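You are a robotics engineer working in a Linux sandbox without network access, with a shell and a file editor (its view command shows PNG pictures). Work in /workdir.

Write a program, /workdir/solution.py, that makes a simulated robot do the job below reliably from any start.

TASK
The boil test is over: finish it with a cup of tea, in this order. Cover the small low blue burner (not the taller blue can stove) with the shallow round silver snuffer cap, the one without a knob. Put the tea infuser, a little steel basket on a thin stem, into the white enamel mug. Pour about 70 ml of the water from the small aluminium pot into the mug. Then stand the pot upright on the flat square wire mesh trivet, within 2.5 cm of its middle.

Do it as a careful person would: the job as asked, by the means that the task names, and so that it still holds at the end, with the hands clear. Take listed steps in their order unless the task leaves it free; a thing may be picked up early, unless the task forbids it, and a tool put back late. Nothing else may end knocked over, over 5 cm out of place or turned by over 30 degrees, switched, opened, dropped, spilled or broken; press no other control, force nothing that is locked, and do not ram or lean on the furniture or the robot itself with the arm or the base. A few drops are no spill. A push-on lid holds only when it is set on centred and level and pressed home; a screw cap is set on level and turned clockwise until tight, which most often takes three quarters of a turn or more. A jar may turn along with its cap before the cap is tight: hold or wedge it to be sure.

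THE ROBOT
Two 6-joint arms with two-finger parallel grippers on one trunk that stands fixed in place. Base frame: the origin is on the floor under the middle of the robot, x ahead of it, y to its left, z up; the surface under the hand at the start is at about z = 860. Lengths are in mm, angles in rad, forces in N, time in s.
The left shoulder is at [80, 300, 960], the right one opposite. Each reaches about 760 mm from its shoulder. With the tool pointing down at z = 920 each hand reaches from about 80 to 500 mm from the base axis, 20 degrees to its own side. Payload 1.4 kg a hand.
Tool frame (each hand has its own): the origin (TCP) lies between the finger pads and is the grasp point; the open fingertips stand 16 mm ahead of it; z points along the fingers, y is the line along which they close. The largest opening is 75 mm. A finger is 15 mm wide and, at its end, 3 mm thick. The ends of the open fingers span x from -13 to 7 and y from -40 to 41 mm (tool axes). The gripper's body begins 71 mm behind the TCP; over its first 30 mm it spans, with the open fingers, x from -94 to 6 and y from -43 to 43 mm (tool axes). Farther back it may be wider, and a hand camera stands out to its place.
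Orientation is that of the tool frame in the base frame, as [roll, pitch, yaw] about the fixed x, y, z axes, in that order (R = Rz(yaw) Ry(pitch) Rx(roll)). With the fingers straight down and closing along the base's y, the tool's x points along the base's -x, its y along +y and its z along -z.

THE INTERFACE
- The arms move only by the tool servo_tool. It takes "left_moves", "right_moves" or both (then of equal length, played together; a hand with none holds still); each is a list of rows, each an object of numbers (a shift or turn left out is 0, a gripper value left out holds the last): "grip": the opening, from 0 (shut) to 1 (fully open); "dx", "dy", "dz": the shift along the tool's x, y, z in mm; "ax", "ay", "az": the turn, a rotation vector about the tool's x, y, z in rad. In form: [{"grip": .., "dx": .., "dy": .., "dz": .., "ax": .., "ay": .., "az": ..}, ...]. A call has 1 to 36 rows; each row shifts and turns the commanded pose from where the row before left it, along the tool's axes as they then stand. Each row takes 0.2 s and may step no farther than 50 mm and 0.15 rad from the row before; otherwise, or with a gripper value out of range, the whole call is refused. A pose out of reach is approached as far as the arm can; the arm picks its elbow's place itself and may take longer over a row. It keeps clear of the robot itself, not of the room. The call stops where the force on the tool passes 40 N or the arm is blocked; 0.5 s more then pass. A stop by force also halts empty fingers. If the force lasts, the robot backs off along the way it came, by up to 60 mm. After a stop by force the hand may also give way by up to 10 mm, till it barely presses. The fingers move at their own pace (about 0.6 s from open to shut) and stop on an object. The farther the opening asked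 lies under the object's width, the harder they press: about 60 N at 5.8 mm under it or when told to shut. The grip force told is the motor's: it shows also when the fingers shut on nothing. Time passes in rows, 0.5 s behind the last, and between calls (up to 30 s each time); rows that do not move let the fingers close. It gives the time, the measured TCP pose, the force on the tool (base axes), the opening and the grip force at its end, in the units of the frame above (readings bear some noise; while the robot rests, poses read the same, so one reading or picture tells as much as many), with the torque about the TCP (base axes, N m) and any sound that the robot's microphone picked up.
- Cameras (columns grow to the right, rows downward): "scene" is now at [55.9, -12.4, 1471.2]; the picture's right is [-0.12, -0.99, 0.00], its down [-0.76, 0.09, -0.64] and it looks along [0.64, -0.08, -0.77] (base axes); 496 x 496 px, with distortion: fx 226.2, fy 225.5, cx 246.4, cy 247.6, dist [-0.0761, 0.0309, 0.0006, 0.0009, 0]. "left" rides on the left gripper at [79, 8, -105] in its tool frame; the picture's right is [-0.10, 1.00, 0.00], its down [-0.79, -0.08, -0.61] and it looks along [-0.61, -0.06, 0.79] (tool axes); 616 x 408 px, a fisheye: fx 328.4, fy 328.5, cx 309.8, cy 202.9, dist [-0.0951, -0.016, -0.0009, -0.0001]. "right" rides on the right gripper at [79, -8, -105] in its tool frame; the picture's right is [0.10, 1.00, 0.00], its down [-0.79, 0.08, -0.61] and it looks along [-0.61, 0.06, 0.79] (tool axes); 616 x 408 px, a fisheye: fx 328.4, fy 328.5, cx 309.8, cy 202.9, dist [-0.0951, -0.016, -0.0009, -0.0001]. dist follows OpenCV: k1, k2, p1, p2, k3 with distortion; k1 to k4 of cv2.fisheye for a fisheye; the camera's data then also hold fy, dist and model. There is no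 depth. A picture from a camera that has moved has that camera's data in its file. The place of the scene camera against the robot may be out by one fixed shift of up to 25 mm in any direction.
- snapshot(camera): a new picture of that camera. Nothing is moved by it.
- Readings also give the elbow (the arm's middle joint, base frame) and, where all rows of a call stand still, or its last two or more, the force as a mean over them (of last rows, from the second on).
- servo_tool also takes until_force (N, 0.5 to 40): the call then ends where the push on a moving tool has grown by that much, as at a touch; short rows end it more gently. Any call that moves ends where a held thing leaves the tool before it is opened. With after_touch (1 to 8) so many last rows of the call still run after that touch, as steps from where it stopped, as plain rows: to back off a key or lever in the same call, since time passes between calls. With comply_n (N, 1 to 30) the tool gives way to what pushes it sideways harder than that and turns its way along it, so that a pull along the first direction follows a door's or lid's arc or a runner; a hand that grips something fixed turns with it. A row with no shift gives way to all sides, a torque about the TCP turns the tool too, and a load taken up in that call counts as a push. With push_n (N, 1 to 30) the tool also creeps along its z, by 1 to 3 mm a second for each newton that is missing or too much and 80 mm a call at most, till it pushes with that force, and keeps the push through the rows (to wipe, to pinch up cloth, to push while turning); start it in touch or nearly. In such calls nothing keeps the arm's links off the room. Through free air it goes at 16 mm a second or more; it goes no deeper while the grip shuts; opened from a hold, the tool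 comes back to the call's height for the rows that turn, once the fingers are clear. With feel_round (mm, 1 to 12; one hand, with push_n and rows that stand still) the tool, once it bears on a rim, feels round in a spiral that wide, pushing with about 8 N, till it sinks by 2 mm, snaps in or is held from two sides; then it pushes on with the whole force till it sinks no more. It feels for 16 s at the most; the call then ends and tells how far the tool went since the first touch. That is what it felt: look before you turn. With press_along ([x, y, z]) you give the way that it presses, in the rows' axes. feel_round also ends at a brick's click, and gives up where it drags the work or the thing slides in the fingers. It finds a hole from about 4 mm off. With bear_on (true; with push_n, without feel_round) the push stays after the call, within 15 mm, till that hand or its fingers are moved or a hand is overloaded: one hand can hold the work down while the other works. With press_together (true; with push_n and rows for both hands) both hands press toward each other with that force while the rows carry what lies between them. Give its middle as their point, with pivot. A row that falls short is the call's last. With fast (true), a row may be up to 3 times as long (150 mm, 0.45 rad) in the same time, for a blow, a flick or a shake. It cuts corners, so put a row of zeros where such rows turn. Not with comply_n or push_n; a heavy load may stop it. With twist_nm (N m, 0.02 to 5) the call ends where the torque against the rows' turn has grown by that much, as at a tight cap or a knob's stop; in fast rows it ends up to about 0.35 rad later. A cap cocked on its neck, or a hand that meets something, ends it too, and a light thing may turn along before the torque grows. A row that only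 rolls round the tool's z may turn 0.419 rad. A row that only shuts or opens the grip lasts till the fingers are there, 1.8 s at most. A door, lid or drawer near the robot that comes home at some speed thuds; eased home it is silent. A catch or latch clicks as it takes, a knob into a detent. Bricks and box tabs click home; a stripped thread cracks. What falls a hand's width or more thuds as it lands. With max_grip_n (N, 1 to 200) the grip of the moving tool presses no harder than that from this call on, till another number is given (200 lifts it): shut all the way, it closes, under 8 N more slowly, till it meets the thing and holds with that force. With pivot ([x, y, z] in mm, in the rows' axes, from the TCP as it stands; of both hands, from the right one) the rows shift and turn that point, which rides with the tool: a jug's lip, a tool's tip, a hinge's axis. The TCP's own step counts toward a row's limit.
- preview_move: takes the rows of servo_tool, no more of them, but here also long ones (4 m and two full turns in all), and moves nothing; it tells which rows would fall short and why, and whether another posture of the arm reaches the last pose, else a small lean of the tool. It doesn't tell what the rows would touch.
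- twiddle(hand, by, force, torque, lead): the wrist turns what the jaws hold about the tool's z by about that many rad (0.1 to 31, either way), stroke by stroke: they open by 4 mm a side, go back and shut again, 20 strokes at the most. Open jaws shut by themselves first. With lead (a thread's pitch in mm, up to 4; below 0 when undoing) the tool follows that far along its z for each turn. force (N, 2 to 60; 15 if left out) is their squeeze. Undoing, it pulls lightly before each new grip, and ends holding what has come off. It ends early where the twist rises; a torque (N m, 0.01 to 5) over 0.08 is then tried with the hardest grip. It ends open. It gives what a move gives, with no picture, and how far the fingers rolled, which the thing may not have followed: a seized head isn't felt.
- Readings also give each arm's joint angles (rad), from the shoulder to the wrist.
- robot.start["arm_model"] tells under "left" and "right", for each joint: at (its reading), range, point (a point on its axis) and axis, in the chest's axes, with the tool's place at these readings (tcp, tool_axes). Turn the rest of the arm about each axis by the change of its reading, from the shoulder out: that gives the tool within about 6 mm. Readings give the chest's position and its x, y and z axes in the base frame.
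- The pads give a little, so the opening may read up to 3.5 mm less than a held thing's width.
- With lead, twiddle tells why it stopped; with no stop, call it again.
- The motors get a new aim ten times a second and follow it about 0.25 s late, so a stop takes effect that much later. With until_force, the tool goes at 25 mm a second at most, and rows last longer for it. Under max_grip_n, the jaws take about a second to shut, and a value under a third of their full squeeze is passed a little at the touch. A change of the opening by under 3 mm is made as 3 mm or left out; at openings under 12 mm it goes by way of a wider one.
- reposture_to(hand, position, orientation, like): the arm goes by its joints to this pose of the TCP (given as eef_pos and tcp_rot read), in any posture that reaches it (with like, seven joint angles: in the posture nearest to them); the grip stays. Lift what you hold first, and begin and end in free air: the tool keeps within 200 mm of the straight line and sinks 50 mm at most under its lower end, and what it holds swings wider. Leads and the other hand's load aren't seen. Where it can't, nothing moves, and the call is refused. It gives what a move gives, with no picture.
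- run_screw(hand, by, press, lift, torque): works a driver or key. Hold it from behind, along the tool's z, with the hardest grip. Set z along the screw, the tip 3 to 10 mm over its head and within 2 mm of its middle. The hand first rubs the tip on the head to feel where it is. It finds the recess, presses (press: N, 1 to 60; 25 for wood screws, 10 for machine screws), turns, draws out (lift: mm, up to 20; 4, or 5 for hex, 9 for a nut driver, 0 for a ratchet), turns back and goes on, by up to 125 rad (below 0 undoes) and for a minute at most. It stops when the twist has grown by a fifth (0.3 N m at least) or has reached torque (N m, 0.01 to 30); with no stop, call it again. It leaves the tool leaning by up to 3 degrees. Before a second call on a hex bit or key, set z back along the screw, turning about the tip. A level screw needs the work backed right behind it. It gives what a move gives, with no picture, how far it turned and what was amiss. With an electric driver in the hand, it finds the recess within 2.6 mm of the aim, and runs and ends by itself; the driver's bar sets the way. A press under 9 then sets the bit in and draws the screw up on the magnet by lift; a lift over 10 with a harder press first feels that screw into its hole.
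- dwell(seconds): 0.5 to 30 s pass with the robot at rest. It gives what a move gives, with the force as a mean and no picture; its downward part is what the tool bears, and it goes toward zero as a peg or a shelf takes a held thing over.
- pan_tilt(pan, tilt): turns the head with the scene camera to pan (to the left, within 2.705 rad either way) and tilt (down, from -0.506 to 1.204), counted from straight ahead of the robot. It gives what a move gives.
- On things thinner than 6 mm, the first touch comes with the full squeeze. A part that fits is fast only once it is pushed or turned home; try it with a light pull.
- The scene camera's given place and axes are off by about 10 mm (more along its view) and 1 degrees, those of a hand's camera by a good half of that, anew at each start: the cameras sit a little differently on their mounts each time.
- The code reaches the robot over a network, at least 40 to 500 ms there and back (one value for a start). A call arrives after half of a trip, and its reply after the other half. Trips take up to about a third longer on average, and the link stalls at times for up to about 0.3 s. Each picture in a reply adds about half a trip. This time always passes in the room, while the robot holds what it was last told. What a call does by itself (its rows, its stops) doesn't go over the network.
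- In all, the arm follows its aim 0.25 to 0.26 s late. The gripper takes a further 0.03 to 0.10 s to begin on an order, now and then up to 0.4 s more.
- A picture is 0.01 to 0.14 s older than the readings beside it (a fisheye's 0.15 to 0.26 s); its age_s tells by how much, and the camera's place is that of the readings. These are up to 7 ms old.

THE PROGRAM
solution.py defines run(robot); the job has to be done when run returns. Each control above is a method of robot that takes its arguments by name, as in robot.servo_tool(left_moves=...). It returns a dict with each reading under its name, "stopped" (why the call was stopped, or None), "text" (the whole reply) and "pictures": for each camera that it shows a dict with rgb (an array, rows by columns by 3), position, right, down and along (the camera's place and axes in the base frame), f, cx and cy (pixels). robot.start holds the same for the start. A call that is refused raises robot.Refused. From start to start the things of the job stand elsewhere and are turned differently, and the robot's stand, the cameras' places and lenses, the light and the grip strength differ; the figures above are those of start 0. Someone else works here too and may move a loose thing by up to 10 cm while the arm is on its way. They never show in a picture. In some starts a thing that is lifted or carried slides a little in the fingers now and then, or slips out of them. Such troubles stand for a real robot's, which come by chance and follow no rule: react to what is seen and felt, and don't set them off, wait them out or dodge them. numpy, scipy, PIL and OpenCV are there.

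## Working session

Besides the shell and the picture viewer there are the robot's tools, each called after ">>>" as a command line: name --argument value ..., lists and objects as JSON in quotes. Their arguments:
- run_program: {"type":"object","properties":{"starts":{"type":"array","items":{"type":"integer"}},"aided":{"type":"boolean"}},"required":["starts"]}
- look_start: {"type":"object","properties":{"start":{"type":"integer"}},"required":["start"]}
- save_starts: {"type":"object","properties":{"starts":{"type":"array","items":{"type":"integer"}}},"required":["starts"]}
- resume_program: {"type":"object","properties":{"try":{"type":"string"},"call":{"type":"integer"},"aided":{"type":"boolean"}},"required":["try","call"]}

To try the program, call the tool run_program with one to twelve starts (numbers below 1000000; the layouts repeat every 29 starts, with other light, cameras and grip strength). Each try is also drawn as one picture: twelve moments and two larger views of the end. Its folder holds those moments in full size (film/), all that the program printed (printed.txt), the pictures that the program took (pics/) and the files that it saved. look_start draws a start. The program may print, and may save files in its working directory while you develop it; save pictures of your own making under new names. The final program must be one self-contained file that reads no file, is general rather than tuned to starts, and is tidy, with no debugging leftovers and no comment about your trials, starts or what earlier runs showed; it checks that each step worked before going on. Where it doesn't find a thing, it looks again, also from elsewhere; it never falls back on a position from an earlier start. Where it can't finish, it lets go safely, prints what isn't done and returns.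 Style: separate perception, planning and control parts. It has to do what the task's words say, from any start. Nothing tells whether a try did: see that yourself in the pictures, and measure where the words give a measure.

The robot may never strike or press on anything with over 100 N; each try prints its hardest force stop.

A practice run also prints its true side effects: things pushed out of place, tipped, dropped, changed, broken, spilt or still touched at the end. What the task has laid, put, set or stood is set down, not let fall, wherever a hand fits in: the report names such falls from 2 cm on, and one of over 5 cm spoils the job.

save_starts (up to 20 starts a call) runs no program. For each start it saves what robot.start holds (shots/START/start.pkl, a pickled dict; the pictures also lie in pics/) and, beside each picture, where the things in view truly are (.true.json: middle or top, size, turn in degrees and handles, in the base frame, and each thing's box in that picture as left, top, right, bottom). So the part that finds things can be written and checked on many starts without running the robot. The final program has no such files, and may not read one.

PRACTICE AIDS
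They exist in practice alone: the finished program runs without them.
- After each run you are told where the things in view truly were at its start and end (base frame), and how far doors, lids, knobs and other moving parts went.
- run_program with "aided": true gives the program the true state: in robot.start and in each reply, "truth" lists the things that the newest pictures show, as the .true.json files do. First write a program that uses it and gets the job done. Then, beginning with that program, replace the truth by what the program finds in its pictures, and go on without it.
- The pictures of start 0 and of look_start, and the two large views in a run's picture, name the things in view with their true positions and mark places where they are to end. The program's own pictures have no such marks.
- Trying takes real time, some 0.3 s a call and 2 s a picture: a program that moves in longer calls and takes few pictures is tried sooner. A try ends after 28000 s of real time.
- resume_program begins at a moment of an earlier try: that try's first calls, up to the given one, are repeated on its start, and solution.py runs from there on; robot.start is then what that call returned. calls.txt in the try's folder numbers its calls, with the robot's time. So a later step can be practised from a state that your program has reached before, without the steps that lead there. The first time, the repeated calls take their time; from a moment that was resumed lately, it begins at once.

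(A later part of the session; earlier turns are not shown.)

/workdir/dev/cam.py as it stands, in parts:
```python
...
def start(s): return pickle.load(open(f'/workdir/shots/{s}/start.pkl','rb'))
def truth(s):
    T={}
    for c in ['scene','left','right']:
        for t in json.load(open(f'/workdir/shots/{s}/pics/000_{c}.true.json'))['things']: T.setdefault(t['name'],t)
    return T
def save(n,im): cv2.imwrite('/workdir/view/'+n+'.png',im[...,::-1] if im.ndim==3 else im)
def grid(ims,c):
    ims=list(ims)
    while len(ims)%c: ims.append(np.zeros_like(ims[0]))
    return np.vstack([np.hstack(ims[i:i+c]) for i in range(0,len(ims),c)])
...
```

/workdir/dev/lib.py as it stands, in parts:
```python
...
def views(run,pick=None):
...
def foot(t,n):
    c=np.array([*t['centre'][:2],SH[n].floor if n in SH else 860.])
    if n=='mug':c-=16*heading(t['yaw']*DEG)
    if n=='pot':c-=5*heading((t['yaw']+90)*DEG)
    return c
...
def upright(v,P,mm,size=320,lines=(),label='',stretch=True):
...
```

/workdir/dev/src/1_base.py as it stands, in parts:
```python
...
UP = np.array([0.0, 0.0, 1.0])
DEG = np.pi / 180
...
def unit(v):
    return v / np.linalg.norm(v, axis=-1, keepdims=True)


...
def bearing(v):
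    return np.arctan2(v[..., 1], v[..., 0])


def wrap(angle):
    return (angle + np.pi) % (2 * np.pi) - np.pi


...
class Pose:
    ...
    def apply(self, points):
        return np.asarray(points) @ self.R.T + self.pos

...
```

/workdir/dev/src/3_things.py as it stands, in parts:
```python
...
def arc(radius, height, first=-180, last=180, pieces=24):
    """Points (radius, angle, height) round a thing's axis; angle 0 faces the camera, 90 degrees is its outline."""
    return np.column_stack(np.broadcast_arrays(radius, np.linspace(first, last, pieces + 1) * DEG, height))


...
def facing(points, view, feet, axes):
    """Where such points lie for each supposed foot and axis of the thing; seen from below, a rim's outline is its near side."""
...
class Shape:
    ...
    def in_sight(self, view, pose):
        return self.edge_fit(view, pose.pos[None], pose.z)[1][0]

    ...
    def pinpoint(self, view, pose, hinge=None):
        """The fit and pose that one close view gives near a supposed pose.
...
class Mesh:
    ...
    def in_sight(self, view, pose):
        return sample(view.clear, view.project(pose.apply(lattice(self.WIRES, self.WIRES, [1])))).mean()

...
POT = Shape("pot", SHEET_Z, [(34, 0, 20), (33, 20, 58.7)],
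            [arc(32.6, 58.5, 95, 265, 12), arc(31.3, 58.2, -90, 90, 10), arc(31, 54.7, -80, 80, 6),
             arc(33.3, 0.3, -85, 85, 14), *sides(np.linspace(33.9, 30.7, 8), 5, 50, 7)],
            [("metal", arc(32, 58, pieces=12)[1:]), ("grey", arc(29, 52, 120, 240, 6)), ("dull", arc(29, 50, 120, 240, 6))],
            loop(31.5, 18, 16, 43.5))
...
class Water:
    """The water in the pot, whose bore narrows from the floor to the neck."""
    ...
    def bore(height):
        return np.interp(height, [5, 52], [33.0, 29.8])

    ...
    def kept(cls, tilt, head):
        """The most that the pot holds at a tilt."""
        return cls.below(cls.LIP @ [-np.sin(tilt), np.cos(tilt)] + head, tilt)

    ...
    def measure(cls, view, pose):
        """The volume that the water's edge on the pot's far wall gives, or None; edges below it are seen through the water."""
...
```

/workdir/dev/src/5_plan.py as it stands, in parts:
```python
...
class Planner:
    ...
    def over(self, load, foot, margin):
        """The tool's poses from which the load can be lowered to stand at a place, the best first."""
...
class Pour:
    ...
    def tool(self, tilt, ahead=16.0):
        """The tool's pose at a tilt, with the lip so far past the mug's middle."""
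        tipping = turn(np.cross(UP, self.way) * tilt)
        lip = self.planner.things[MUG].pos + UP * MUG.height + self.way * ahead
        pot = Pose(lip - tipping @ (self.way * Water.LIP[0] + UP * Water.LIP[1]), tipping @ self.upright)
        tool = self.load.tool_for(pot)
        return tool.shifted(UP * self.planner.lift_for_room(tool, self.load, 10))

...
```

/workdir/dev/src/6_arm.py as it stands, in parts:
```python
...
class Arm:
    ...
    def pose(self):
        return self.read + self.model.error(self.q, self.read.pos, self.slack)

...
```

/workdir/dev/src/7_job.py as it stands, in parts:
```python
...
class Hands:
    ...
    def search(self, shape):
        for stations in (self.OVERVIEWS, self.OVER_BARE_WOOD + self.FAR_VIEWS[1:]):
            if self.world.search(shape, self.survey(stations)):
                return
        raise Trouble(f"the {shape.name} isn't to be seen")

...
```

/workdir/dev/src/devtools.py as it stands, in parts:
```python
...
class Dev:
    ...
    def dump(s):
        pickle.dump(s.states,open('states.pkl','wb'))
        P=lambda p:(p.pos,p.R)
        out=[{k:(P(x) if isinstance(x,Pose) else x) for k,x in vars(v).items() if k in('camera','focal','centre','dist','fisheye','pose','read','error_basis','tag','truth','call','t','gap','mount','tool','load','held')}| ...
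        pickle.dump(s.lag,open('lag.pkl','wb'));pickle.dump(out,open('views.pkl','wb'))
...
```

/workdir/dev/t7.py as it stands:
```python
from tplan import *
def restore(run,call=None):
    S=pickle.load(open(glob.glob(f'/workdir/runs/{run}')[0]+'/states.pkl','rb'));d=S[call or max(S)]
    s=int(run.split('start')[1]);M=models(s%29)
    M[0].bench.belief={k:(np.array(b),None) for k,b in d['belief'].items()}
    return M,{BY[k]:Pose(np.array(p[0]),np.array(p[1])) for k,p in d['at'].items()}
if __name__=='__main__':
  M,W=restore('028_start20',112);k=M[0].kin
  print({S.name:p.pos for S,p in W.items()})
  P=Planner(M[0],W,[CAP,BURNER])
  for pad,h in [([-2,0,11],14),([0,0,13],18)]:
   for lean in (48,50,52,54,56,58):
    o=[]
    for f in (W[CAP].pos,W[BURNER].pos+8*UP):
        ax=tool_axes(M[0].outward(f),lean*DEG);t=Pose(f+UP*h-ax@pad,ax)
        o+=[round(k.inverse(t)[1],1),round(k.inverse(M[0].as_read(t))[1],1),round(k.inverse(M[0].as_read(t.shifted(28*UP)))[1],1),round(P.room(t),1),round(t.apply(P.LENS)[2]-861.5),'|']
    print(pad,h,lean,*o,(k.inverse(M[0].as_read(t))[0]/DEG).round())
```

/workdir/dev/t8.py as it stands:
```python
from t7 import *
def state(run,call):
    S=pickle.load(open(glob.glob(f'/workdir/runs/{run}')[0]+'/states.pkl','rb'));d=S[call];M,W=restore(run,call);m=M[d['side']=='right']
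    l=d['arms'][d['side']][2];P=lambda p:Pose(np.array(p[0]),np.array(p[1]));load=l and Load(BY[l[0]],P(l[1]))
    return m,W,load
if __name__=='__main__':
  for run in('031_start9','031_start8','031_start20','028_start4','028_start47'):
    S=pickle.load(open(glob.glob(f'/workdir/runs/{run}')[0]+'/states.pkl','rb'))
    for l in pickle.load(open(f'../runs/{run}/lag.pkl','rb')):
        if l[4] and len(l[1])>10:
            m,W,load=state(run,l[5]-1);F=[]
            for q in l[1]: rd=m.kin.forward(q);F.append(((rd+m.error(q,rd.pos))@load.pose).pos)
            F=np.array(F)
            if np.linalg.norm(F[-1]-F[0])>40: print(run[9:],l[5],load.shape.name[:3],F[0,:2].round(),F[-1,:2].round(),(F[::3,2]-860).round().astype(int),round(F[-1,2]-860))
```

>>> run_program --starts '[9,11,22,24]' --aided true

```text
start 9: the program ran to its end; ended at 509 s after 260 calls; force stops 0; side effects: none; picture: runs/037_start9/film.png
truly, at the start (base frame, mm): silver snuffer cap middle [638.0, 127.0, 871.0], turned -66.0 degrees; small blue burner middle [631.0, 14.0, 873.0], turned -77.0 degrees; steel tea infuser middle [496.0, 120.0, 912.0], turned -43.0 degrees; enamel mug middle [395.0, -228.0, 900.0], turned -70.0 degrees; aluminium pot middle [763.0, -85.0, 891.0], turned 178.0 degrees; mesh trivet top top [495.0, -20.0, 862.0], turned -90.0 degrees; scale power button middle [669.0, -232.0, 876.0], slid to -0.0 (shut 0.0, open 2.0); scale tare button middle [693.0, -315.0, 876.0], slid to -0.0 (shut 0.0, open 2.0); black digital scale middle [736.0, -257.0, 869.0], turned -74.0 degrees; white bottle cap middle [740.0, -395.0, 867.0], turned -90.0 degrees; green long lighter middle [619.0, 413.0, 870.0], turned -86.0 degrees; square mesh trivet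 middle [495.0, -20.0, 861.0], turned -90.0 degrees; teaspoon middle [605.0, -550.0, 867.0], turned -87.0 degrees; aluminium heat sheet middle [694.0, -20.0, 861.0], turned -90.0 degrees; aluminium pot lid middle [745.0, 355.0, 870.0], turned -90.0 degrees; dark weighing dish middle [853.0, -231.0, 875.0], turned -90.0 degrees
truly, at the end (base frame, mm): silver snuffer cap middle [632.0, 14.0, 879.0], turned -56.0 degrees; small blue burner middle [631.0, 14.0, 873.0], turned -77.0 degrees; steel tea infuser middle [379.0, -216.0, 916.0], turned -71.0 degrees; enamel mug middle [395.0, -228.0, 900.0], turned -71.0 degrees; aluminium pot middle [500.0, -25.0, 891.0], turned -135.0 degrees; mesh trivet top top [495.0, -20.0, 862.0], turned -90.0 degrees; lighter trigger middle [617.0, 440.0, 881.0], slid to -0.0 (shut 0.0, open 3.0); green long lighter middle [619.0, 413.0, 870.0], turned -86.0 degrees; teaspoon middle [605.0, -550.0, 867.0], turned -87.0 degrees
truly, parts that move: scale power button slides from 0 (shut) to 2 (open) mm: -0 at the start, -0 to -0 on the way, -0 at the end; scale tare button slides from 0 (shut) to 2 (open) mm: -0 at the start, -0 to -0 on the way, -0 at the end; thermometer power button slides from 0 (shut) to 2 (open) mm: -0 at the start, -0 to -0 on the way, -0 at the end; stopwatch start button slides from 0 (shut) to 2 (open) mm: -0 at the start, -0 to -0 on the way, -0 at the end; thermometer unit button slides from 0 (shut) to 2 (open) mm: -0 at the start, -0 to -0 on the way, -0 at the end; lighter trigger slides from 0 (shut) to 3 (open) mm: -0 at the start, -0 to -0 on the way, -0 at the end; stopwatch reset button slides from 0 (shut) to 2 (open) mm: -0 at the start, -0 to -0 on the way, -0 at the end

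start 11: the program ran to its end; ended at 778 s after 374 calls; force stops 0; side effects: none; picture: runs/037_start11/film.png
truly, at the start (base frame, mm): silver snuffer cap middle [683.0, 219.0, 871.0], turned -7.0 degrees; small blue burner middle [700.0, 145.0, 873.0], turned -90.0 degrees; steel tea infuser middle [426.0, 180.0, 912.0], turned -89.0 degrees; enamel mug middle [560.0, -24.0, 900.0], turned 75.0 degrees; aluminium pot middle [734.0, 50.0, 891.0], turned 159.0 degrees; mesh trivet top top [545.0, 130.0, 862.0], turned -90.0 degrees; square mesh trivet middle [545.0, 130.0, 861.0], turned -90.0 degrees; teaspoon middle [655.0, -400.0, 867.0], turned -87.0 degrees; aluminium heat sheet middle [744.0, 130.0, 861.0], turned -90.0 degrees; scale power button middle [719.0, -82.0, 876.0], slid to -0.0 (shut 0.0, open 2.0); sponge middle [690.0, -565.0, 876.0]; white bottle cap middle [790.0, -245.0, 867.0], turned -90.0 degrees; lighter trigger middle [667.0, 590.0, 881.0], slid to -0.0 (shut 0.0, open 3.0); green long lighter middle [669.0, 563.0, 870.0], turned -86.0 degrees; small mesh pot stand middle [789.0, 168.0, 880.0], turned -62.0 degrees; black digital scale middle [786.0, -107.0, 869.0], turned -74.0 degrees
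truly, at the end (base frame, mm): silver snuffer cap middle [702.0, 145.0, 879.0], turned -9.0 degrees; small blue burner middle [700.0, 145.0, 873.0], turned -90.0 degrees; steel tea infuser middle [546.0, -44.0, 916.0], turned -113.0 degrees; enamel mug middle [560.0, -24.0, 900.0], turned 75.0 degrees; aluminium pot middle [540.0, 128.0, 891.0], turned 147.0 degrees; mesh trivet top top [545.0, 130.0, 862.0], turned -90.0 degrees; teaspoon middle [655.0, -400.0, 867.0], turned -87.0 degrees; square mesh trivet middle [545.0, 130.0, 861.0], turned -90.0 degrees; green long lighter middle [669.0, 563.0, 870.0], turned -86.0 degrees
truly, parts that move: scale power button slides from 0 (shut) to 2 (open) mm: -0 at the start, -0 to -0 on the way, -0 at the end; lighter trigger slides from 0 (shut) to 3 (open) mm: -0 at the start, -0 to -0 on the way, -0 at the end; scale tare button slides from 0 (shut) to 2 (open) mm: -0 at the start, -0 to -0 on the way, -0 at the end

start 22: the program ran to its end; ended at 480 s after 227 calls; force stops 0; side effects: none; picture: runs/037_start22/film.png
truly, at the start (base frame, mm): silver snuffer cap middle [654.0, 182.0, 871.0], turned 54.0 degrees; small blue burner middle [642.0, 92.0, 873.0], turned -96.0 degrees; steel tea infuser middle [481.0, 157.0, 912.0], turned 77.0 degrees; enamel mug middle [421.0, -77.0, 900.0], turned 78.0 degrees; aluminium pot middle [669.0, -54.0, 891.0], turned -23.0 degrees; mesh trivet top top [495.0, 30.0, 862.0], turned -90.0 degrees; square mesh trivet middle [495.0, 30.0, 861.0], turned -90.0 degrees; scale power button middle [669.0, -182.0, 876.0], slid to -0.0 (shut 0.0, open 2.0); scale tare button middle [693.0, -265.0, 876.0], slid to -0.0 (shut 0.0, open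 2.0); green long lighter middle [619.0, 463.0, 870.0], turned -86.0 degrees; teaspoon middle [605.0, -500.0, 867.0], turned -87.0 degrees; white bottle cap middle [740.0, -345.0, 867.0], turned -90.0 degrees; black digital scale middle [736.0, -207.0, 869.0], turned -74.0 degrees; aluminium pot lid middle [745.0, 405.0, 870.0], turned -90.0 degrees; stopwatch start button middle [717.0, 492.0, 878.0], slid to -0.0 (shut 0.0, open 2.0); stopwatch reset button middle [722.0, 515.0, 878.0], slid to -0.0 (shut 0.0, open 2.0)
truly, at the end (base frame, mm): silver snuffer cap middle [643.0, 91.0, 879.0], turned 99.0 degrees; small blue burner middle [642.0, 92.0, 873.0], turned -96.0 degrees; steel tea infuser middle [407.0, -79.0, 916.0], turned 49.0 degrees; enamel mug middle [421.0, -77.0, 900.0], turned 78.0 degrees; aluminium pot middle [502.0, 36.0, 891.0], turned -52.0 degrees; mesh trivet top top [495.0, 30.0, 862.0], turned -90.0 degrees; teaspoon middle [605.0, -500.0, 867.0], turned -87.0 degrees; green long lighter middle [619.0, 463.0, 870.0], turned -86.0 degrees
truly, parts that move: scale power button slides from 0 (shut) to 2 (open) mm: -0 at the start, -0 to -0 on the way, -0 at the end; scale tare button slides from 0 (shut) to 2 (open) mm: -0 at the start, -0 to -0 on the way, -0 at the end; stopwatch start button slides from 0 (shut) to 2 (open) mm: -0 at the start, -0 to -0 on the way, -0 at the end; stopwatch reset button slides from 0 (shut) to 2 (open) mm: -0 at the start, -0 to -0 on the way, -0 at the end; lighter trigger slides from 0 (shut) to 3 (open) mm: -0 at the start, -0 to -0 on the way, -0 at the end

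start 24: the program ran to its end; ended at 485 s after 222 calls; force stops 0; side effects: none; picture: runs/037_start24/film.png
truly, at the start (base frame, mm): silver snuffer cap middle [699.0, 121.0, 871.0], turned -157.0 degrees; small blue burner middle [654.0, 29.0, 873.0], turned 78.0 degrees; steel tea infuser middle [533.0, 168.0, 912.0], turned 92.0 degrees; enamel mug middle [464.0, -106.0, 900.0], turned 0.0 degrees; aluminium pot middle [632.0, -93.0, 891.0], turned 151.0 degrees; mesh trivet top top [495.0, -20.0, 862.0], turned -90.0 degrees; lighter trigger middle [617.0, 440.0, 881.0], slid to -0.0 (shut 0.0, open 3.0); green long lighter middle [619.0, 413.0, 870.0], turned -86.0 degrees; scale power button middle [669.0, -232.0, 876.0], slid to -0.0 (shut 0.0, open 2.0); scale tare button middle [693.0, -315.0, 876.0], slid to -0.0 (shut 0.0, open 2.0); square mesh trivet middle [495.0, -20.0, 861.0], turned -90.0 degrees; teaspoon middle [605.0, -550.0, 867.0], turned -87.0 degrees; black digital scale middle [736.0, -257.0, 869.0], turned -74.0 degrees; stopwatch start button middle [717.0, 442.0, 878.0], slid to -0.0 (shut 0.0, open 2.0); aluminium pot lid middle [745.0, 355.0, 870.0], turned -90.0 degrees; white bottle cap middle [740.0, -395.0, 867.0], turned -90.0 degrees
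truly, at the end (base frame, mm): silver snuffer cap middle [651.0, 27.0, 879.0], turned -146.0 degrees; small blue burner middle [655.0, 28.0, 873.0], turned 78.0 degrees; steel tea infuser middle [434.0, -93.0, 916.0], turned 62.0 degrees; enamel mug middle [464.0, -106.0, 900.0], turned 0.0 degrees; aluminium pot middle [493.0, -25.0, 891.0], turned 128.0 degrees; mesh trivet top top [495.0, -20.0, 862.0], turned -90.0 degrees; green long lighter middle [619.0, 413.0, 870.0], turned -86.0 degrees; teaspoon middle [605.0, -550.0, 867.0], turned -87.0 degrees
truly, parts that move: lighter trigger slides from 0 (shut) to 3 (open) mm: -0 at the start, -0 to -0 on the way, -0 at the end; scale power button slides from 0 (shut) to 2 (open) mm: -0 at the start, -0 to -0 on the way, -0 at the end; scale tare button slides from 0 (shut) to 2 (open) mm: -0 at the start, -0 to -0 on the way, -0 at the end; stopwatch start button slides from 0 (shut) to 2 (open) mm: -0 at the start, -0 to -0 on the way, -0 at the end; stopwatch reset button slides from 0 (shut) to 2 (open) mm: -0 at the start, -0 to -0 on the way, -0 at the end
```

```bash
cd /workdir/dev; python3 sm.py 037
```

```text
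## 037_start11 search 0.64 0.69 0.77 0.63 0.62 0.73 unlocated 0 mount 0.99 0.98
  cap c46 left l52 s-5 (13,24,23) r.65 v13L.61[3,0,-5,0,0] c.81 END [2.8 -0.76 8.] bur 0.00
  infuser c93 right l44 s0 (24,24,16) r.74[0,4,5] END 0.79
  w3 [90. 92. 91.] shift pot [460. 160. 860.] pot c146 left l70 s0 (13,24,49) r.60 pot c176 right l50 s15 (24,24,8) r.61 SETBACK 197 the pot can't be poured as it is held w3 [90. 91. 83.] pot c227 right l50 s5 (24,24,5) r.58 SETBACK 252 the pot can't be poured as it is held w3 [91. 89. 90.] pot c283 right l50 s5 (24,24,5) r.56 v54L.64[-3,0,-1,0,-5] pour c310 38.1 83.3 way 113 hand 58 c.65[-10,-5,0] w4 [16. 16. 14.] END tri 0.71 [-2 -6] [-1.38 1.27 2.] POURED 74 USE 698 MB 89 s cpu 778 s 374 calls
## 037_start22 search 0.59 0.70 0.78 0.55 0.65 0.84 unlocated 0 mount 0.99 0.99
  cap c46 left l46 s-15 (24,24,12) r.29[-11,6,6] SETBACK 51 the cap isn't where it was cap c57 left l46 s-35 (24,24,17) r.62[1,5,1] c.89 END [1.91 -1.48 8.] bur 0.00
  infuser c102 left l38 s0 (24,24,10) r.72 down[3,-2,6] END 0.77
  w3 [100. 100. 102.] pot c160 left l62 s-5 (24,14,25) r.52 pour c182 34.5 76.9 way 17 hand -38 c.58 v36L.50[-4,0,1,0,-7] w3 [45. 46. 50.] END tri 0.65 [0 0] [1.39 2.59 2.] POURED 52 USE 609 MB 62 s cpu 480 s 227 calls
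## 037_start24 search 0.64 0.74 0.83 0.71 0.64 0.76 unlocated 0 mount 0.94 0.99
  cap c46 left l52 s-20 (13,14,19) r.71 v16L.62[4,4,-6,0,1] c.87 down[2,-1,7] END [-0.34 -1.11 8.] bur 0.00
  infuser c96 left l44 s0 (24,24,16) r.62 down[2,-3,6] END 0.77
  w3 [97. 98. 96.] pot c156 left l62 s-15 (24,24,28) r.60 pour c179 35.8 78.9 way 29 hand -26 c.62[-2,3,8] w3 [18. 27. 24.] END tri 0.73 [-4 2] [3.88 -1.19 2.] POURED 71 USE 598 MB 58 s cpu 485 s 222 calls
## 037_start9 search 0.64 0.66 0.80 0.65 0.67 0.82 unlocated 0 mount 0.92 0.99
  cap c46 left l50 s-10 (24,24,14) r.69 c.81 END [5.11 -0.76 8.] bur 0.00
  infuser c104 right l44 s0 (24,24,16) r.77 END 0.75
  w3 [91. 93. 92.] shift pot [700. -120. 860.] pot c147 right l70 s0 (13,14,49) r.52 pot c183 right l60 s-30 (24,24,29) r.61 pour c212 37.3 81.8 way 90 hand 35 c.60 w3 [14. 19. 20.] END tri 0.70 [0 1] [2.34 -1.44 2.] POURED 73 USE 596 MB 60 s cpu 509 s 260 calls
```

```bash
cd /workdir/dev; sed -n '/^pour/,$p' ../runs/037_start22/log.txt | cut -c1-170 | head -8; cat > t18.py <<'E'
from t8 import *
ims=[]
for run in sys.argv[1:]:
  n=len(pickle.load(open(glob.glob(f'../runs/{run}')[0]+'/views.pkl','rb')))
  for v in views(run,lambda i,d:n-4<=i<n-1):
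    t=v.truth['pot'];f=foot(t,'pot');f[2]=862
    fit,p=POT.pinpoint(v,Pose(f,np.eye(3)));vol=Water.measure(v,p)
    ray=unit(v.pose.pos-p.apply(UP*30));rel=wrap(bearing(-ray)-(t['yaw']+120)*DEG)/DEG
    marks=[facing(arc(Water.bore(h),h,110,250,2),v,p.pos[None],UP) for h in (1.5,10,20)]
    ims.append(upright(v,p.apply(UP*52),38,300,marks,f'{run[9:]} el{np.arcsin(ray[2])/DEG:.0f} rel{rel:.0f} {vol and round(vol)}'))
save('a',grid(ims,6))
E
python3 t18.py 037_start22 037_start9 034_start12 037_start24 035_start16 037_start11
```

```text
pour c182 34.5 76.9 way 17 hand -38
   settle -7.3 -5.1 [-0.   0.2  0.8] 0.2 sag 5.1
  v35 load 0.50 gap 62.6 [ 0.8 -0.5 -0.4  0.   0. ] vs truth [ 4.7 -3.   6. ] tilt 34.6/33
  confirm 0.58 [2.04 0.56 2.23] vs truth [ 1.9 -1.3  2.2] tilt 0.0/0
   settle [ 0.4 -0.   1.8] 0.5 sag 5.1
  v36 load 0.50 gap 62.4 [-3.9  0.1  1.4  0.  -6.7] vs truth [ 4.2 -2.6  8.4] tilt 29.8/32
  v37 load 0.53 gap 62.4 [ 1.7  0.3 -1.   0.   2.6] vs truth [ 2.5 -2.   6.7] tilt 3.7/8
  route 0 21
```

View /workdir/view/a.png

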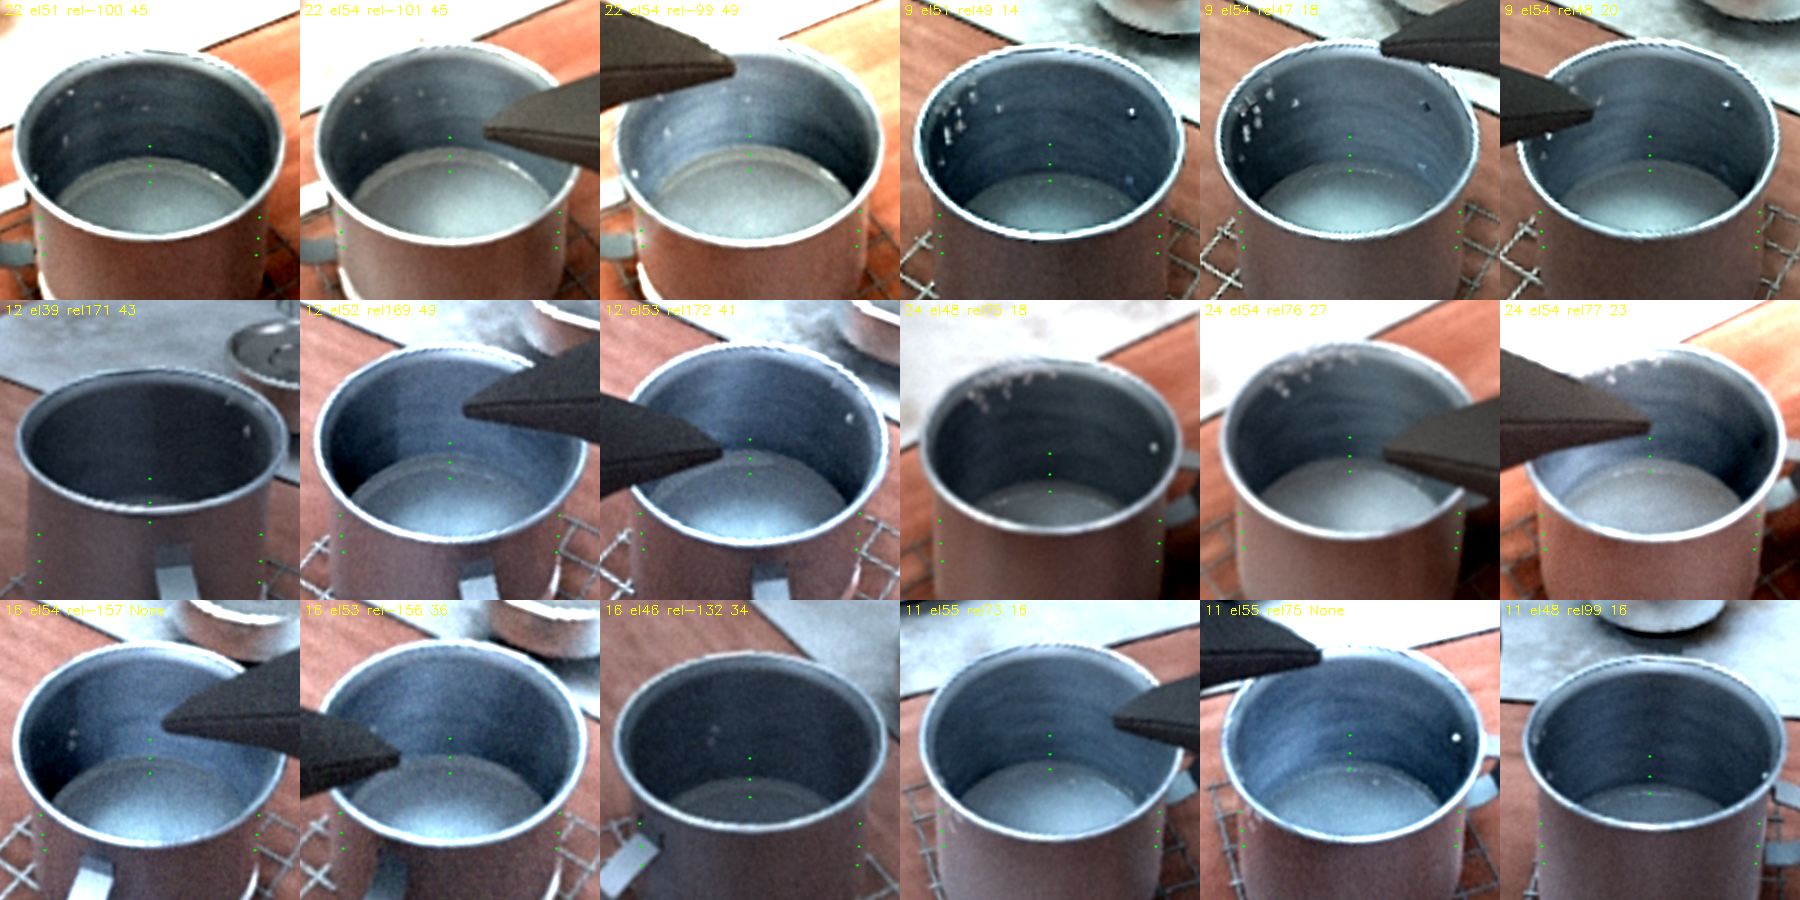

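```bash
cd /workdir/dev; cat > t19.py <<'E'
import glob,re,sys
for d in sorted(glob.glob('../runs/03[1-9]*')+glob.glob('../runs/0[4-9]*')):
    if d[8:11]<sys.argv[1]: continue
    L=open(d+'/log.txt').read()
    for m in re.finditer(r'^pour c\d+ (\S+) (\S+) way (\S+) hand (\S+)',L,re.M):
        pre=L[L.rfind('pick pot',0,m.start()):m.start()];post=L[m.end():]
        f=lambda s:[f"{a}/{b}({float(c.split()[-1]):.0f})" for c,a,b in re.findall(r'load \S+ gap \S+ \[(.*?)\].*tilt (\S+)/(\S+)',s)]
        w=re.search(r'water \d+ (\[.*?\])',post);w0=re.findall(r'water \d+ (\[.*?\])',L[:m.start()])[-1]
        print(d[8:].replace('_start','/'),*pre.split()[3:8:2],'aside',int(m[3])-int(m[4]),m[2],*f(pre),'|',*f(post)[:3],w0.replace('.',''),w and w[1].replace('.',''))
E
python3 t19.py 031; cat x6.py
```

```text
def _run(robot):
    J=DEV.job=Job(robot);H=J.hands;H.prepare();arm=H.arm;W=J.world
    P=H.planner
    # how low can the camera go
    best=max(((P.room(Pose(t.pos+UP*40,t.R)),i,t) for i,t in enumerate(arm.model.easy_pose(np.array([x,y,940.]),75*DEG) for x in (520,560,600) for y in (-420,-380,-100,-60)) if t),key=lambda o:o[0])[2]
    lens=lambda t:t.apply(arm.model.mount.pos)[2]-860
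    H.travel(best.shifted(UP*(40-lens(best))));arm.settle(best.shifted(UP*(26-lens(best))));o=[]
    for z in range(24,-3,-3):
        g=arm.aim(best.shifted(UP*(z-lens(best))));arm.play([g.shifted(s) for s in arm.JIGGLE]);o.append((z,round(lens(arm.pose),1),round(arm.pose.apply(P.LENS)[2]-860,1)))
    print('CAM',best.pos,o);arm.follow([best.shifted(UP*(60-lens(best)))])
    W.at[STEM]=W.at[MUG];STEM.__dict__['body']=[(75,0,80)];W.joined[STEM]=CAP
    feet=lattice(np.arange(380,561,20),np.arange(-400,-100,20),[860.]);feet=feet[apart(feet,W.at[MUG].pos)>170]
    W.at[MUG]=Pose(min(feet,key=lambda f:apart(f,np.array([400,-330,0]))),np.eye(3));print('fake',W.at[MUG].pos)
    track=W.track;W.track=lambda s,v,**k: True if s is MUG else track(s,v,**k)
    H.confirm=lambda t:W.at[t]
    Job.TOO_LITTLE=20;DEV.tag='pour '
    J.attempt(J.serve)Traceback (most recent call last):
  File "/workdir/dev/t19.py", line 8, in <module>
    w=re.search(r'water \d+ (\[.*?\])',post);w0=re.findall(r'water \d+ (\[.*?\])',L[:m.start()])[-1]
                                                ~~~~~~~~~~~~~~~~~~~~~~~~~~~~~~~~~~~~~~~~~~~~~~~~^^^^
IndexError: list index out of range
```

```bash
cd /workdir/dev; python3 t19.py 034
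```

```text
034/10 right 46 -10 aside -44 85.2 1.3/0(-2) 3.3/2(3) 3.2/2(0) | 39.3/39(0) 40.6/40(0) 0.1/1(0) [89 82 87] [26 33 27]
034/12 right 52 0 aside -44 77.3 0.9/1(0) 0.3/1(0) 2.4/1(3) | 34.7/31(0) 33.3/30(0) 3.6/4(-3) [100  94 100] [43 48 41]
034/20 right 60 -35 aside 44 81.3 0.5/1(0) 0.1/3(0) 0.1/3(0) | 36.9/35(0) 37.0/35(0) 2.1/3(-2) [94 91 93] [22 19 20]
035/10 right 48 0 aside -44 77.3 2.6/1(-3) 1.0/0(0) 0.6/2(0) | 34.8/36(0) 33.2/34(0) 1.4/3(0) [100  97 100] [35 38 36]
035/16 right 60 0 aside 44 80.8 0.5/1(0) 0.2/0(0) | 36.5/36(0) 36.3/36(0) 0.8/1(0) [95 88 93] [32 36 34]
035/28 right 64 25 aside -44 78.9 0.1/0(0) 1.9/0(2) | 35.6/34(0) 34.2/33(0) 0.6/2(0) [98 86 97] [30 31 35]
037/11 right 50 5 aside 55 83.3 4.3/1(4) 2.6/1(-5) 5.3/4(0) | 38.2/39(0) 39.0/40(0) 1.5/1(0) [91 89 90] [16 16 14]
037/22 left 62 -5 aside 55 76.9 0.3/1(0) 0.1/2(0) | 34.6/33(0) 29.8/32(-7) 3.7/8(3) [100 100 102] [45 46 50]
037/24 left 62 -15 aside 55 78.9 0.8/1(0) 1.0/1(0) 0.1/0(0) | 35.1/35(0) 34.6/35(0) 1.1/1(0) [97 98 96] [18 27 24]
037/9 right 60 -30 aside 55 81.8 0.5/1(0) 0.1/0(0) | 37.5/38(0) 37.1/37(0) 0.9/1(0) [91 93 92] [14 19 20]
```

```bash
cd /workdir/dev; cat > t20.py <<'E'
from t8 import *
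rows=[]
for d in sorted(glob.glob('../runs/028*')+glob.glob('../runs/03[12457]*'))[int(sys.argv[1])::2]:
    run=d[8:];L=open(d+'/log.txt').read();import re
    pours=[int(c) for c in re.findall(r'^pour c(\d+)',L,re.M)]+[int(c) for c in re.findall(r'STOP (\d+)',L)]
    def pick(i,v):
        t=(v.get('truth') or {}).get('pot')
        if not t or v['camera']=='scene' or v.get('load'): return False
        r=v['pose'][0]-t['centre'];return np.linalg.norm(r)<330 and r[2]/np.linalg.norm(r)>.5
    for v in views(run,pick):
        t=v.truth['pot'];f=foot(t,'pot');P0=Pose(f,np.eye(3))
        if POT.in_sight(v,P0)<.85: continue
        fit,p=POT.pinpoint(v,P0);vol=Water.measure(v,p)
        if not vol or fit<.5: continue
        ray=unit(v.pose.pos-p.apply(UP*25));rel=wrap(bearing(-ray)-(t['yaw']+120)*DEG)
        roll=np.arcsin(v.tool.R[2,1])
        rows.append((run,sum(c<v.call for c in pours),v.i,np.arcsin(ray[2]),rel,roll,np.linalg.norm(v.pose.pos-f),vol))
pickle.dump(rows,open(f'/tmp/w{sys.argv[1]}.pkl','wb'))
E
(python3 t20.py 0 & python3 t20.py 1; wait); cat > t21.py <<'E'
import pickle,numpy as np
from scipy.optimize import least_squares
R=sum((pickle.load(open(f'/tmp/w{i}.pkl','rb')) for i in(0,1)),[])
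for name,sel in(('full',[r for r in R if r[1]==0 and r[-1]>65]),('rest',[r for r in R if r[1]>0 and r[-1]<60])):
    keys=sorted({r[:2] for r in sel});k=np.array([keys.index(r[:2]) for r in sel]);el,rel,roll,d,vol=np.array([r[3:] for r in sel]).T
    A=np.c_[np.eye(len(keys))[k],np.tan(el)[:,None]*np.c_[np.ones(len(k)),np.cos(rel),np.sin(rel),np.sin(roll),abs(np.sin(roll))]]
    x=least_squares(lambda x:np.r_[A@x-vol,.1*x[-5:]],np.zeros(A.shape[1]),loss='soft_l1',f_scale=2).x
    print(name,len(sel),x[-5:].round(1),'mad',np.median(abs(A@x-vol)).round(1),'sd',np.std(A@x-vol).round(1));print(*[f"{a.replace('_start','/')}:{v:.0f}" for (a,b),v in zip(keys,x)])
E
python3 t21.py
```

```text
Traceback (most recent call last):
  File "/workdir/dev/t20.py", line 10, in <module>
    for v in views(run,pick):
             ~~~~~^^^^^^^^^^
  File "/workdir/dev/lib.py", line 8, in views
    for i,d in enumerate(pickle.load(open(sorted(glob.glob(f'/workdir/runs/{run}'))[0]+'/views.pkl','rb'))):
                                     ~~~~^^^^^^^^^^^^^^^^^^^^^^^^^^^^^^^^^^^^^^^^^^^^^^^^^^^^^^^^^^^^^^^^
FileNotFoundError: [Errno 2] No such file or directory: '/workdir/runs/028_start10/views.pkl'
Traceback (most recent call last):
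  File "/workdir/dev/t20.py", line 10, in <module>
    for v in views(run,pick):
             ~~~~~^^^^^^^^^^
  File "/workdir/dev/lib.py", line 8, in views
    for i,d in enumerate(pickle.load(open(sorted(glob.glob(f'/workdir/runs/{run}'))[0]+'/views.pkl','rb'))):
                                     ~~~~^^^^^^^^^^^^^^^^^^^^^^^^^^^^^^^^^^^^^^^^^^^^^^^^^^^^^^^^^^^^^^^^
FileNotFoundError: [Errno 2] No such file or directory: '/workdir/runs/028_start1/views.pkl'
Traceback (most recent call last):
  File "/workdir/dev/t21.py", line 3, in <module>
    R=sum((pickle.load(open(f'/tmp/w{i}.pkl','rb')) for i in(0,1)),[])
  File "/workdir/dev/t21.py", line 3, in <genexpr>
    R=sum((pickle.load(open(f'/tmp/w{i}.pkl','rb')) for i in(0,1)),[])
                       ~~~~^^^^^^^^^^^^^^^^^^^^^^^
FileNotFoundError: [Errno 2] No such file or directory: '/tmp/w0.pkl'
```

```bash
cd /workdir/dev; sed -i "s|^    run=d\[8:\];|    if not os.path.exists(d+'/views.pkl'): continue\n    run=d[8:];|" t20.py; (python3 t20.py 0 & python3 t20.py 1; wait); python3 t21.py
```

```text
full 124 [ 3.6  2.2 -3.4 -1.5 -0.7] mad 1.0 sd 2.8
028/4:92 028/47:91 031/20:94 031/8:95 031/9:92 032/10:99 032/16:89 032/22:95 032/8:94 034/1:91 034/10:99 034/12:99 034/20:93 035/1:90 035/10:98 035/16:91 035/28:97 037/11:89 037/22:95 037/24:97 037/9:92
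rest 83 [ 7.4 -2.2 -4.   0.2  0.6] mad 0.9 sd 2.0
028/4:19 028/47:18 031/20:14 031/8:16 031/8:13 031/9:4 032/10:28 032/16:15 032/22:29 032/8:28 034/10:16 034/12:35 034/20:16 035/10:24 035/16:21 035/28:22 037/11:11 037/22:29 037/24:20 037/9:13
```

```bash
cd /workdir/dev; for d in ../runs/032*; do echo $d; grep -h "^pour\|POURED\| water\|\] *handle" $d/log.txt | cut -c1-110; grep -A2 "^pour" $d/log.txt | grep -o "tilt.*"; done
cat > t22.py <<'E'
from t8 import *
# pot outline from the side: offset of the wall's middle from the rim's middle, by height and handle direction
rows=[]
for d in sorted(glob.glob('../runs/03[12457]*')):
    run=d[8:]
    def pick(i,v):
        t=(v.get('truth') or {}).get('pot')
        if not t or v['camera']=='scene' or v.get('load'): return False
        r=v['pose'][0]-t['centre'];return np.linalg.norm(r)<215 and r[2]/np.linalg.norm(r)<.45
    for v in views(run,pick):
        t=v.truth['pot'];P0=Pose(foot(t,'pot'),np.eye(3))
        if POT.in_sight(v,P0)<.9: continue
        fit,p=POT.pinpoint(v,P0)
        if fit<.5: continue
        ray=unit(p.pos-v.pose.pos);rel=wrap(bearing(ray)-(t['yaw']+120)*DEG)/DEG
        rows.append((rel,over(v,POT,p,260,46,f'{run[9:]} {rel:.0f}')))
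rows.sort(key=lambda r:r[0]);keep=[rows[0]]
for r in rows:
    if r[0]>keep[-1][0]+14: keep.append(r)
save('a',grid([r[1] for r in keep],6))
E
python3 t22.py
```

```text
../runs/032_start10
  water 3 [102.  97.  99.] handle -270 pot [615.0, -22.0, 891.0] yaw 77.0 tilt 0 z [862.0, 920.0]
pour c103 35.1 76.9 way -71 hand -27
  water 4 [38. 47. 43. 39.] handle -27 pot [493.0, 32.0, 891.0] yaw 89.0 tilt 0 z [862.0, 921.0]
  POURED 59.30001064444743
../runs/032_start16
  water 3 [92. 88. 85.] handle -291 pot [704.0, -54.0, 891.0] yaw 56.0 tilt 0 z [862.0, 920.0]
pour c99 39.3 85.1 way -67 hand -23
  water 3 [27. 32. 28.] handle -24 pot [490.0, 30.0, 891.0] yaw 73.0 tilt 0 z [862.0, 921.0]
  POURED 58.95107296995431
../runs/032_start22
  water 3 [100. 102. 102.] handle -15 pot [669.0, -54.0, 891.0] yaw -23.0 tilt 0 z [862.0, 920.0]
pour c98 34.3 75.8 way -40 hand -7
  water 3 [32. 34. 38.] handle -30 pot [505.0, 24.0, 891.0] yaw -116.0 tilt 0 z [862.0, 921.0]
  POURED 68.24477717467167
../runs/032_start8
  water 3 [ 99.  89. 100.] handle 18 pot [757.0, -93.0, 891.0] yaw 20.0 tilt 0 z [862.0, 920.0]
pour c130 34.9 76.7 way -60 hand -16
  water 3 [41. 46. 45.] handle 42 pot [491.0, -17.0, 891.0] yaw 47.0 tilt 0 z [862.0, 921.0]
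  POURED 53.782320406172005
```

View /workdir/view/a.png

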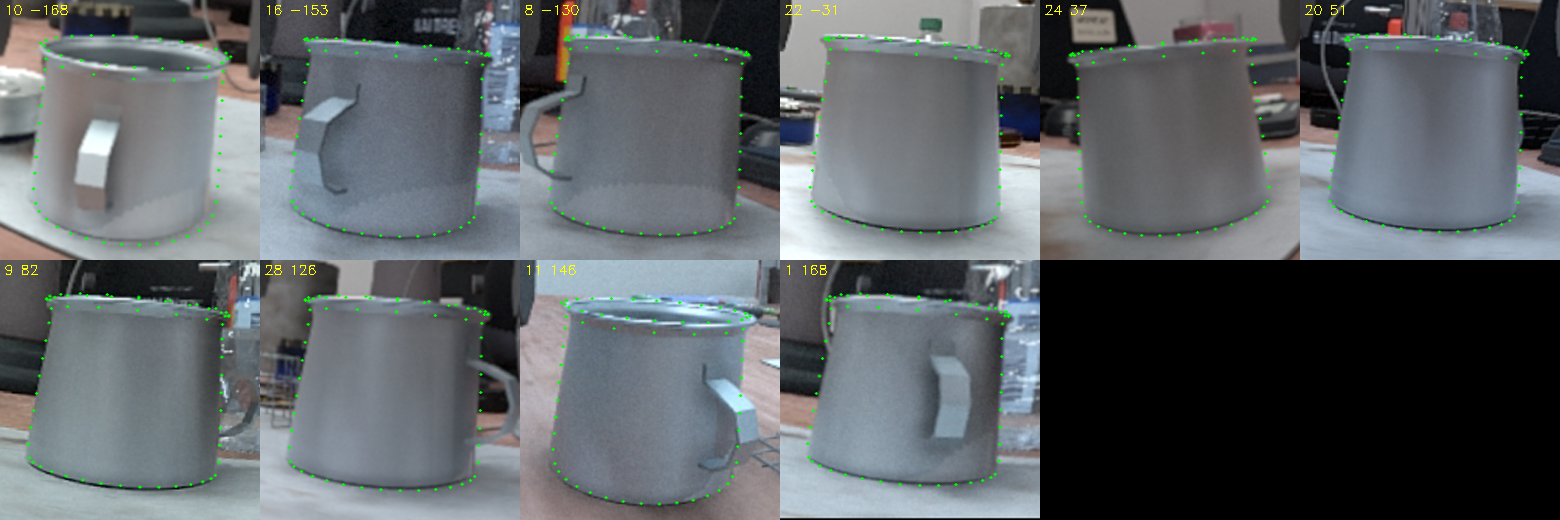

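```bash
cd /workdir/dev; cat > t21.py <<'E'
from lib import *
import re
from scipy.optimize import least_squares
R=sum((pickle.load(open(f'/tmp/w{i}.pkl','rb')) for i in(0,1)),[])
exact={'032_start10':70,'032_start22':69,'032_start8':61,'032_start16':75}
runs=[];D=[]
for run in sorted({r[0] for r in R}):
    L=open(f'../runs/{run}/log.txt').read();m=re.search(r'^pour c(\d+) (\S+) (\S+)',L,re.M)
    n=len([c for c in re.findall(r'STOP (\d+)',L) if not m or int(c)<int(m[1])])
    tilt=None
    if m:
        t=re.search(r'load .*tilt (\S+)/(\S+)',L[m.end():]);tilt=float(m[3])-(float(t[1])-float(t[2]))
    runs.append((run,tilt));D+=[(len(runs)-1,r[1]-n,*r[3:]) for r in R if r[0]==run and (r[1]==n and r[-1]>65 or r[1]==n+1 and r[-1]<60)]
k,ph,el,rel,roll,d,vol=np.array(D).T;k=k.astype(int);ph=ph.astype(int);N=len(runs)
B=np.tan(el)[:,None]*np.c_[np.ones(len(k)),np.cos(rel),np.sin(rel)]
def res(x):
    V=x[:2*N].reshape(N,2);c=x[2*N:2*N+6].reshape(2,3);head=x[-1]
    a=(V[k,ph]+(B*c[ph]).sum(1)-vol)/2.5
    b=[(V[i,0]-V[i,1]-exact[r])/1 for i,(r,t) in enumerate(runs) if r in exact]
    e=[(V[i,1]-(Water.kept(t*DEG,head) if t else 20))/2 for i,(r,t) in enumerate(runs)]
    return np.r_[a,b,e]
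x=least_squares(res,np.r_[[95,25]*N,np.zeros(6),7.],loss='soft_l1').x
print(x[2*N:].round(1));V=x[:2*N].reshape(N,2)
for (r,t),v in zip(runs,V):
    if t: print(r,v.round(),'poured',round(v[0]-v[1]),'vs model',round(v[1]-Water.kept(t*DEG,x[-1]),1),exact.get(r,''))
E
python3 t21.py
```

```text
[ 3.2 -0.2 -1.5  6.6 -3.8 -5.5  5.8]
028_start4 [93. 20.] poured 73 vs model -0.8 
028_start47 [91. 24.] poured 67 vs model -1.1 
031_start20 [92. 18.] poured 74 vs model -0.9 
031_start8 [95. 15.] poured 80 vs model 1.0 
031_start9 [84.  9.] poured 74 vs model -2.4 
032_start10 [97. 27.] poured 70 vs model 2.2 70
032_start16 [89. 14.] poured 75 vs model 0.0 75
032_start22 [98. 31.] poured 67 vs model -0.1 69
032_start8 [89. 27.] poured 62 vs model 3.8 61
034_start10 [83. 15.] poured 68 vs model 0.8 
034_start12 [97. 33.] poured 64 vs model 1.6 
034_start20 [92. 21.] poured 71 vs model -1.1 
035_start10 [97. 23.] poured 73 vs model 0.1 
035_start16 [90. 20.] poured 70 vs model -1.0 
035_start28 [96. 24.] poured 71 vs model -1.1 
037_start11 [88. 15.] poured 73 vs model 0.1 
037_start22 [97. 29.] poured 68 vs model -0.1 
037_start24 [95. 23.] poured 72 vs model 0.4 
037_start9 [91. 18.] poured 73 vs model 0.1 
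```

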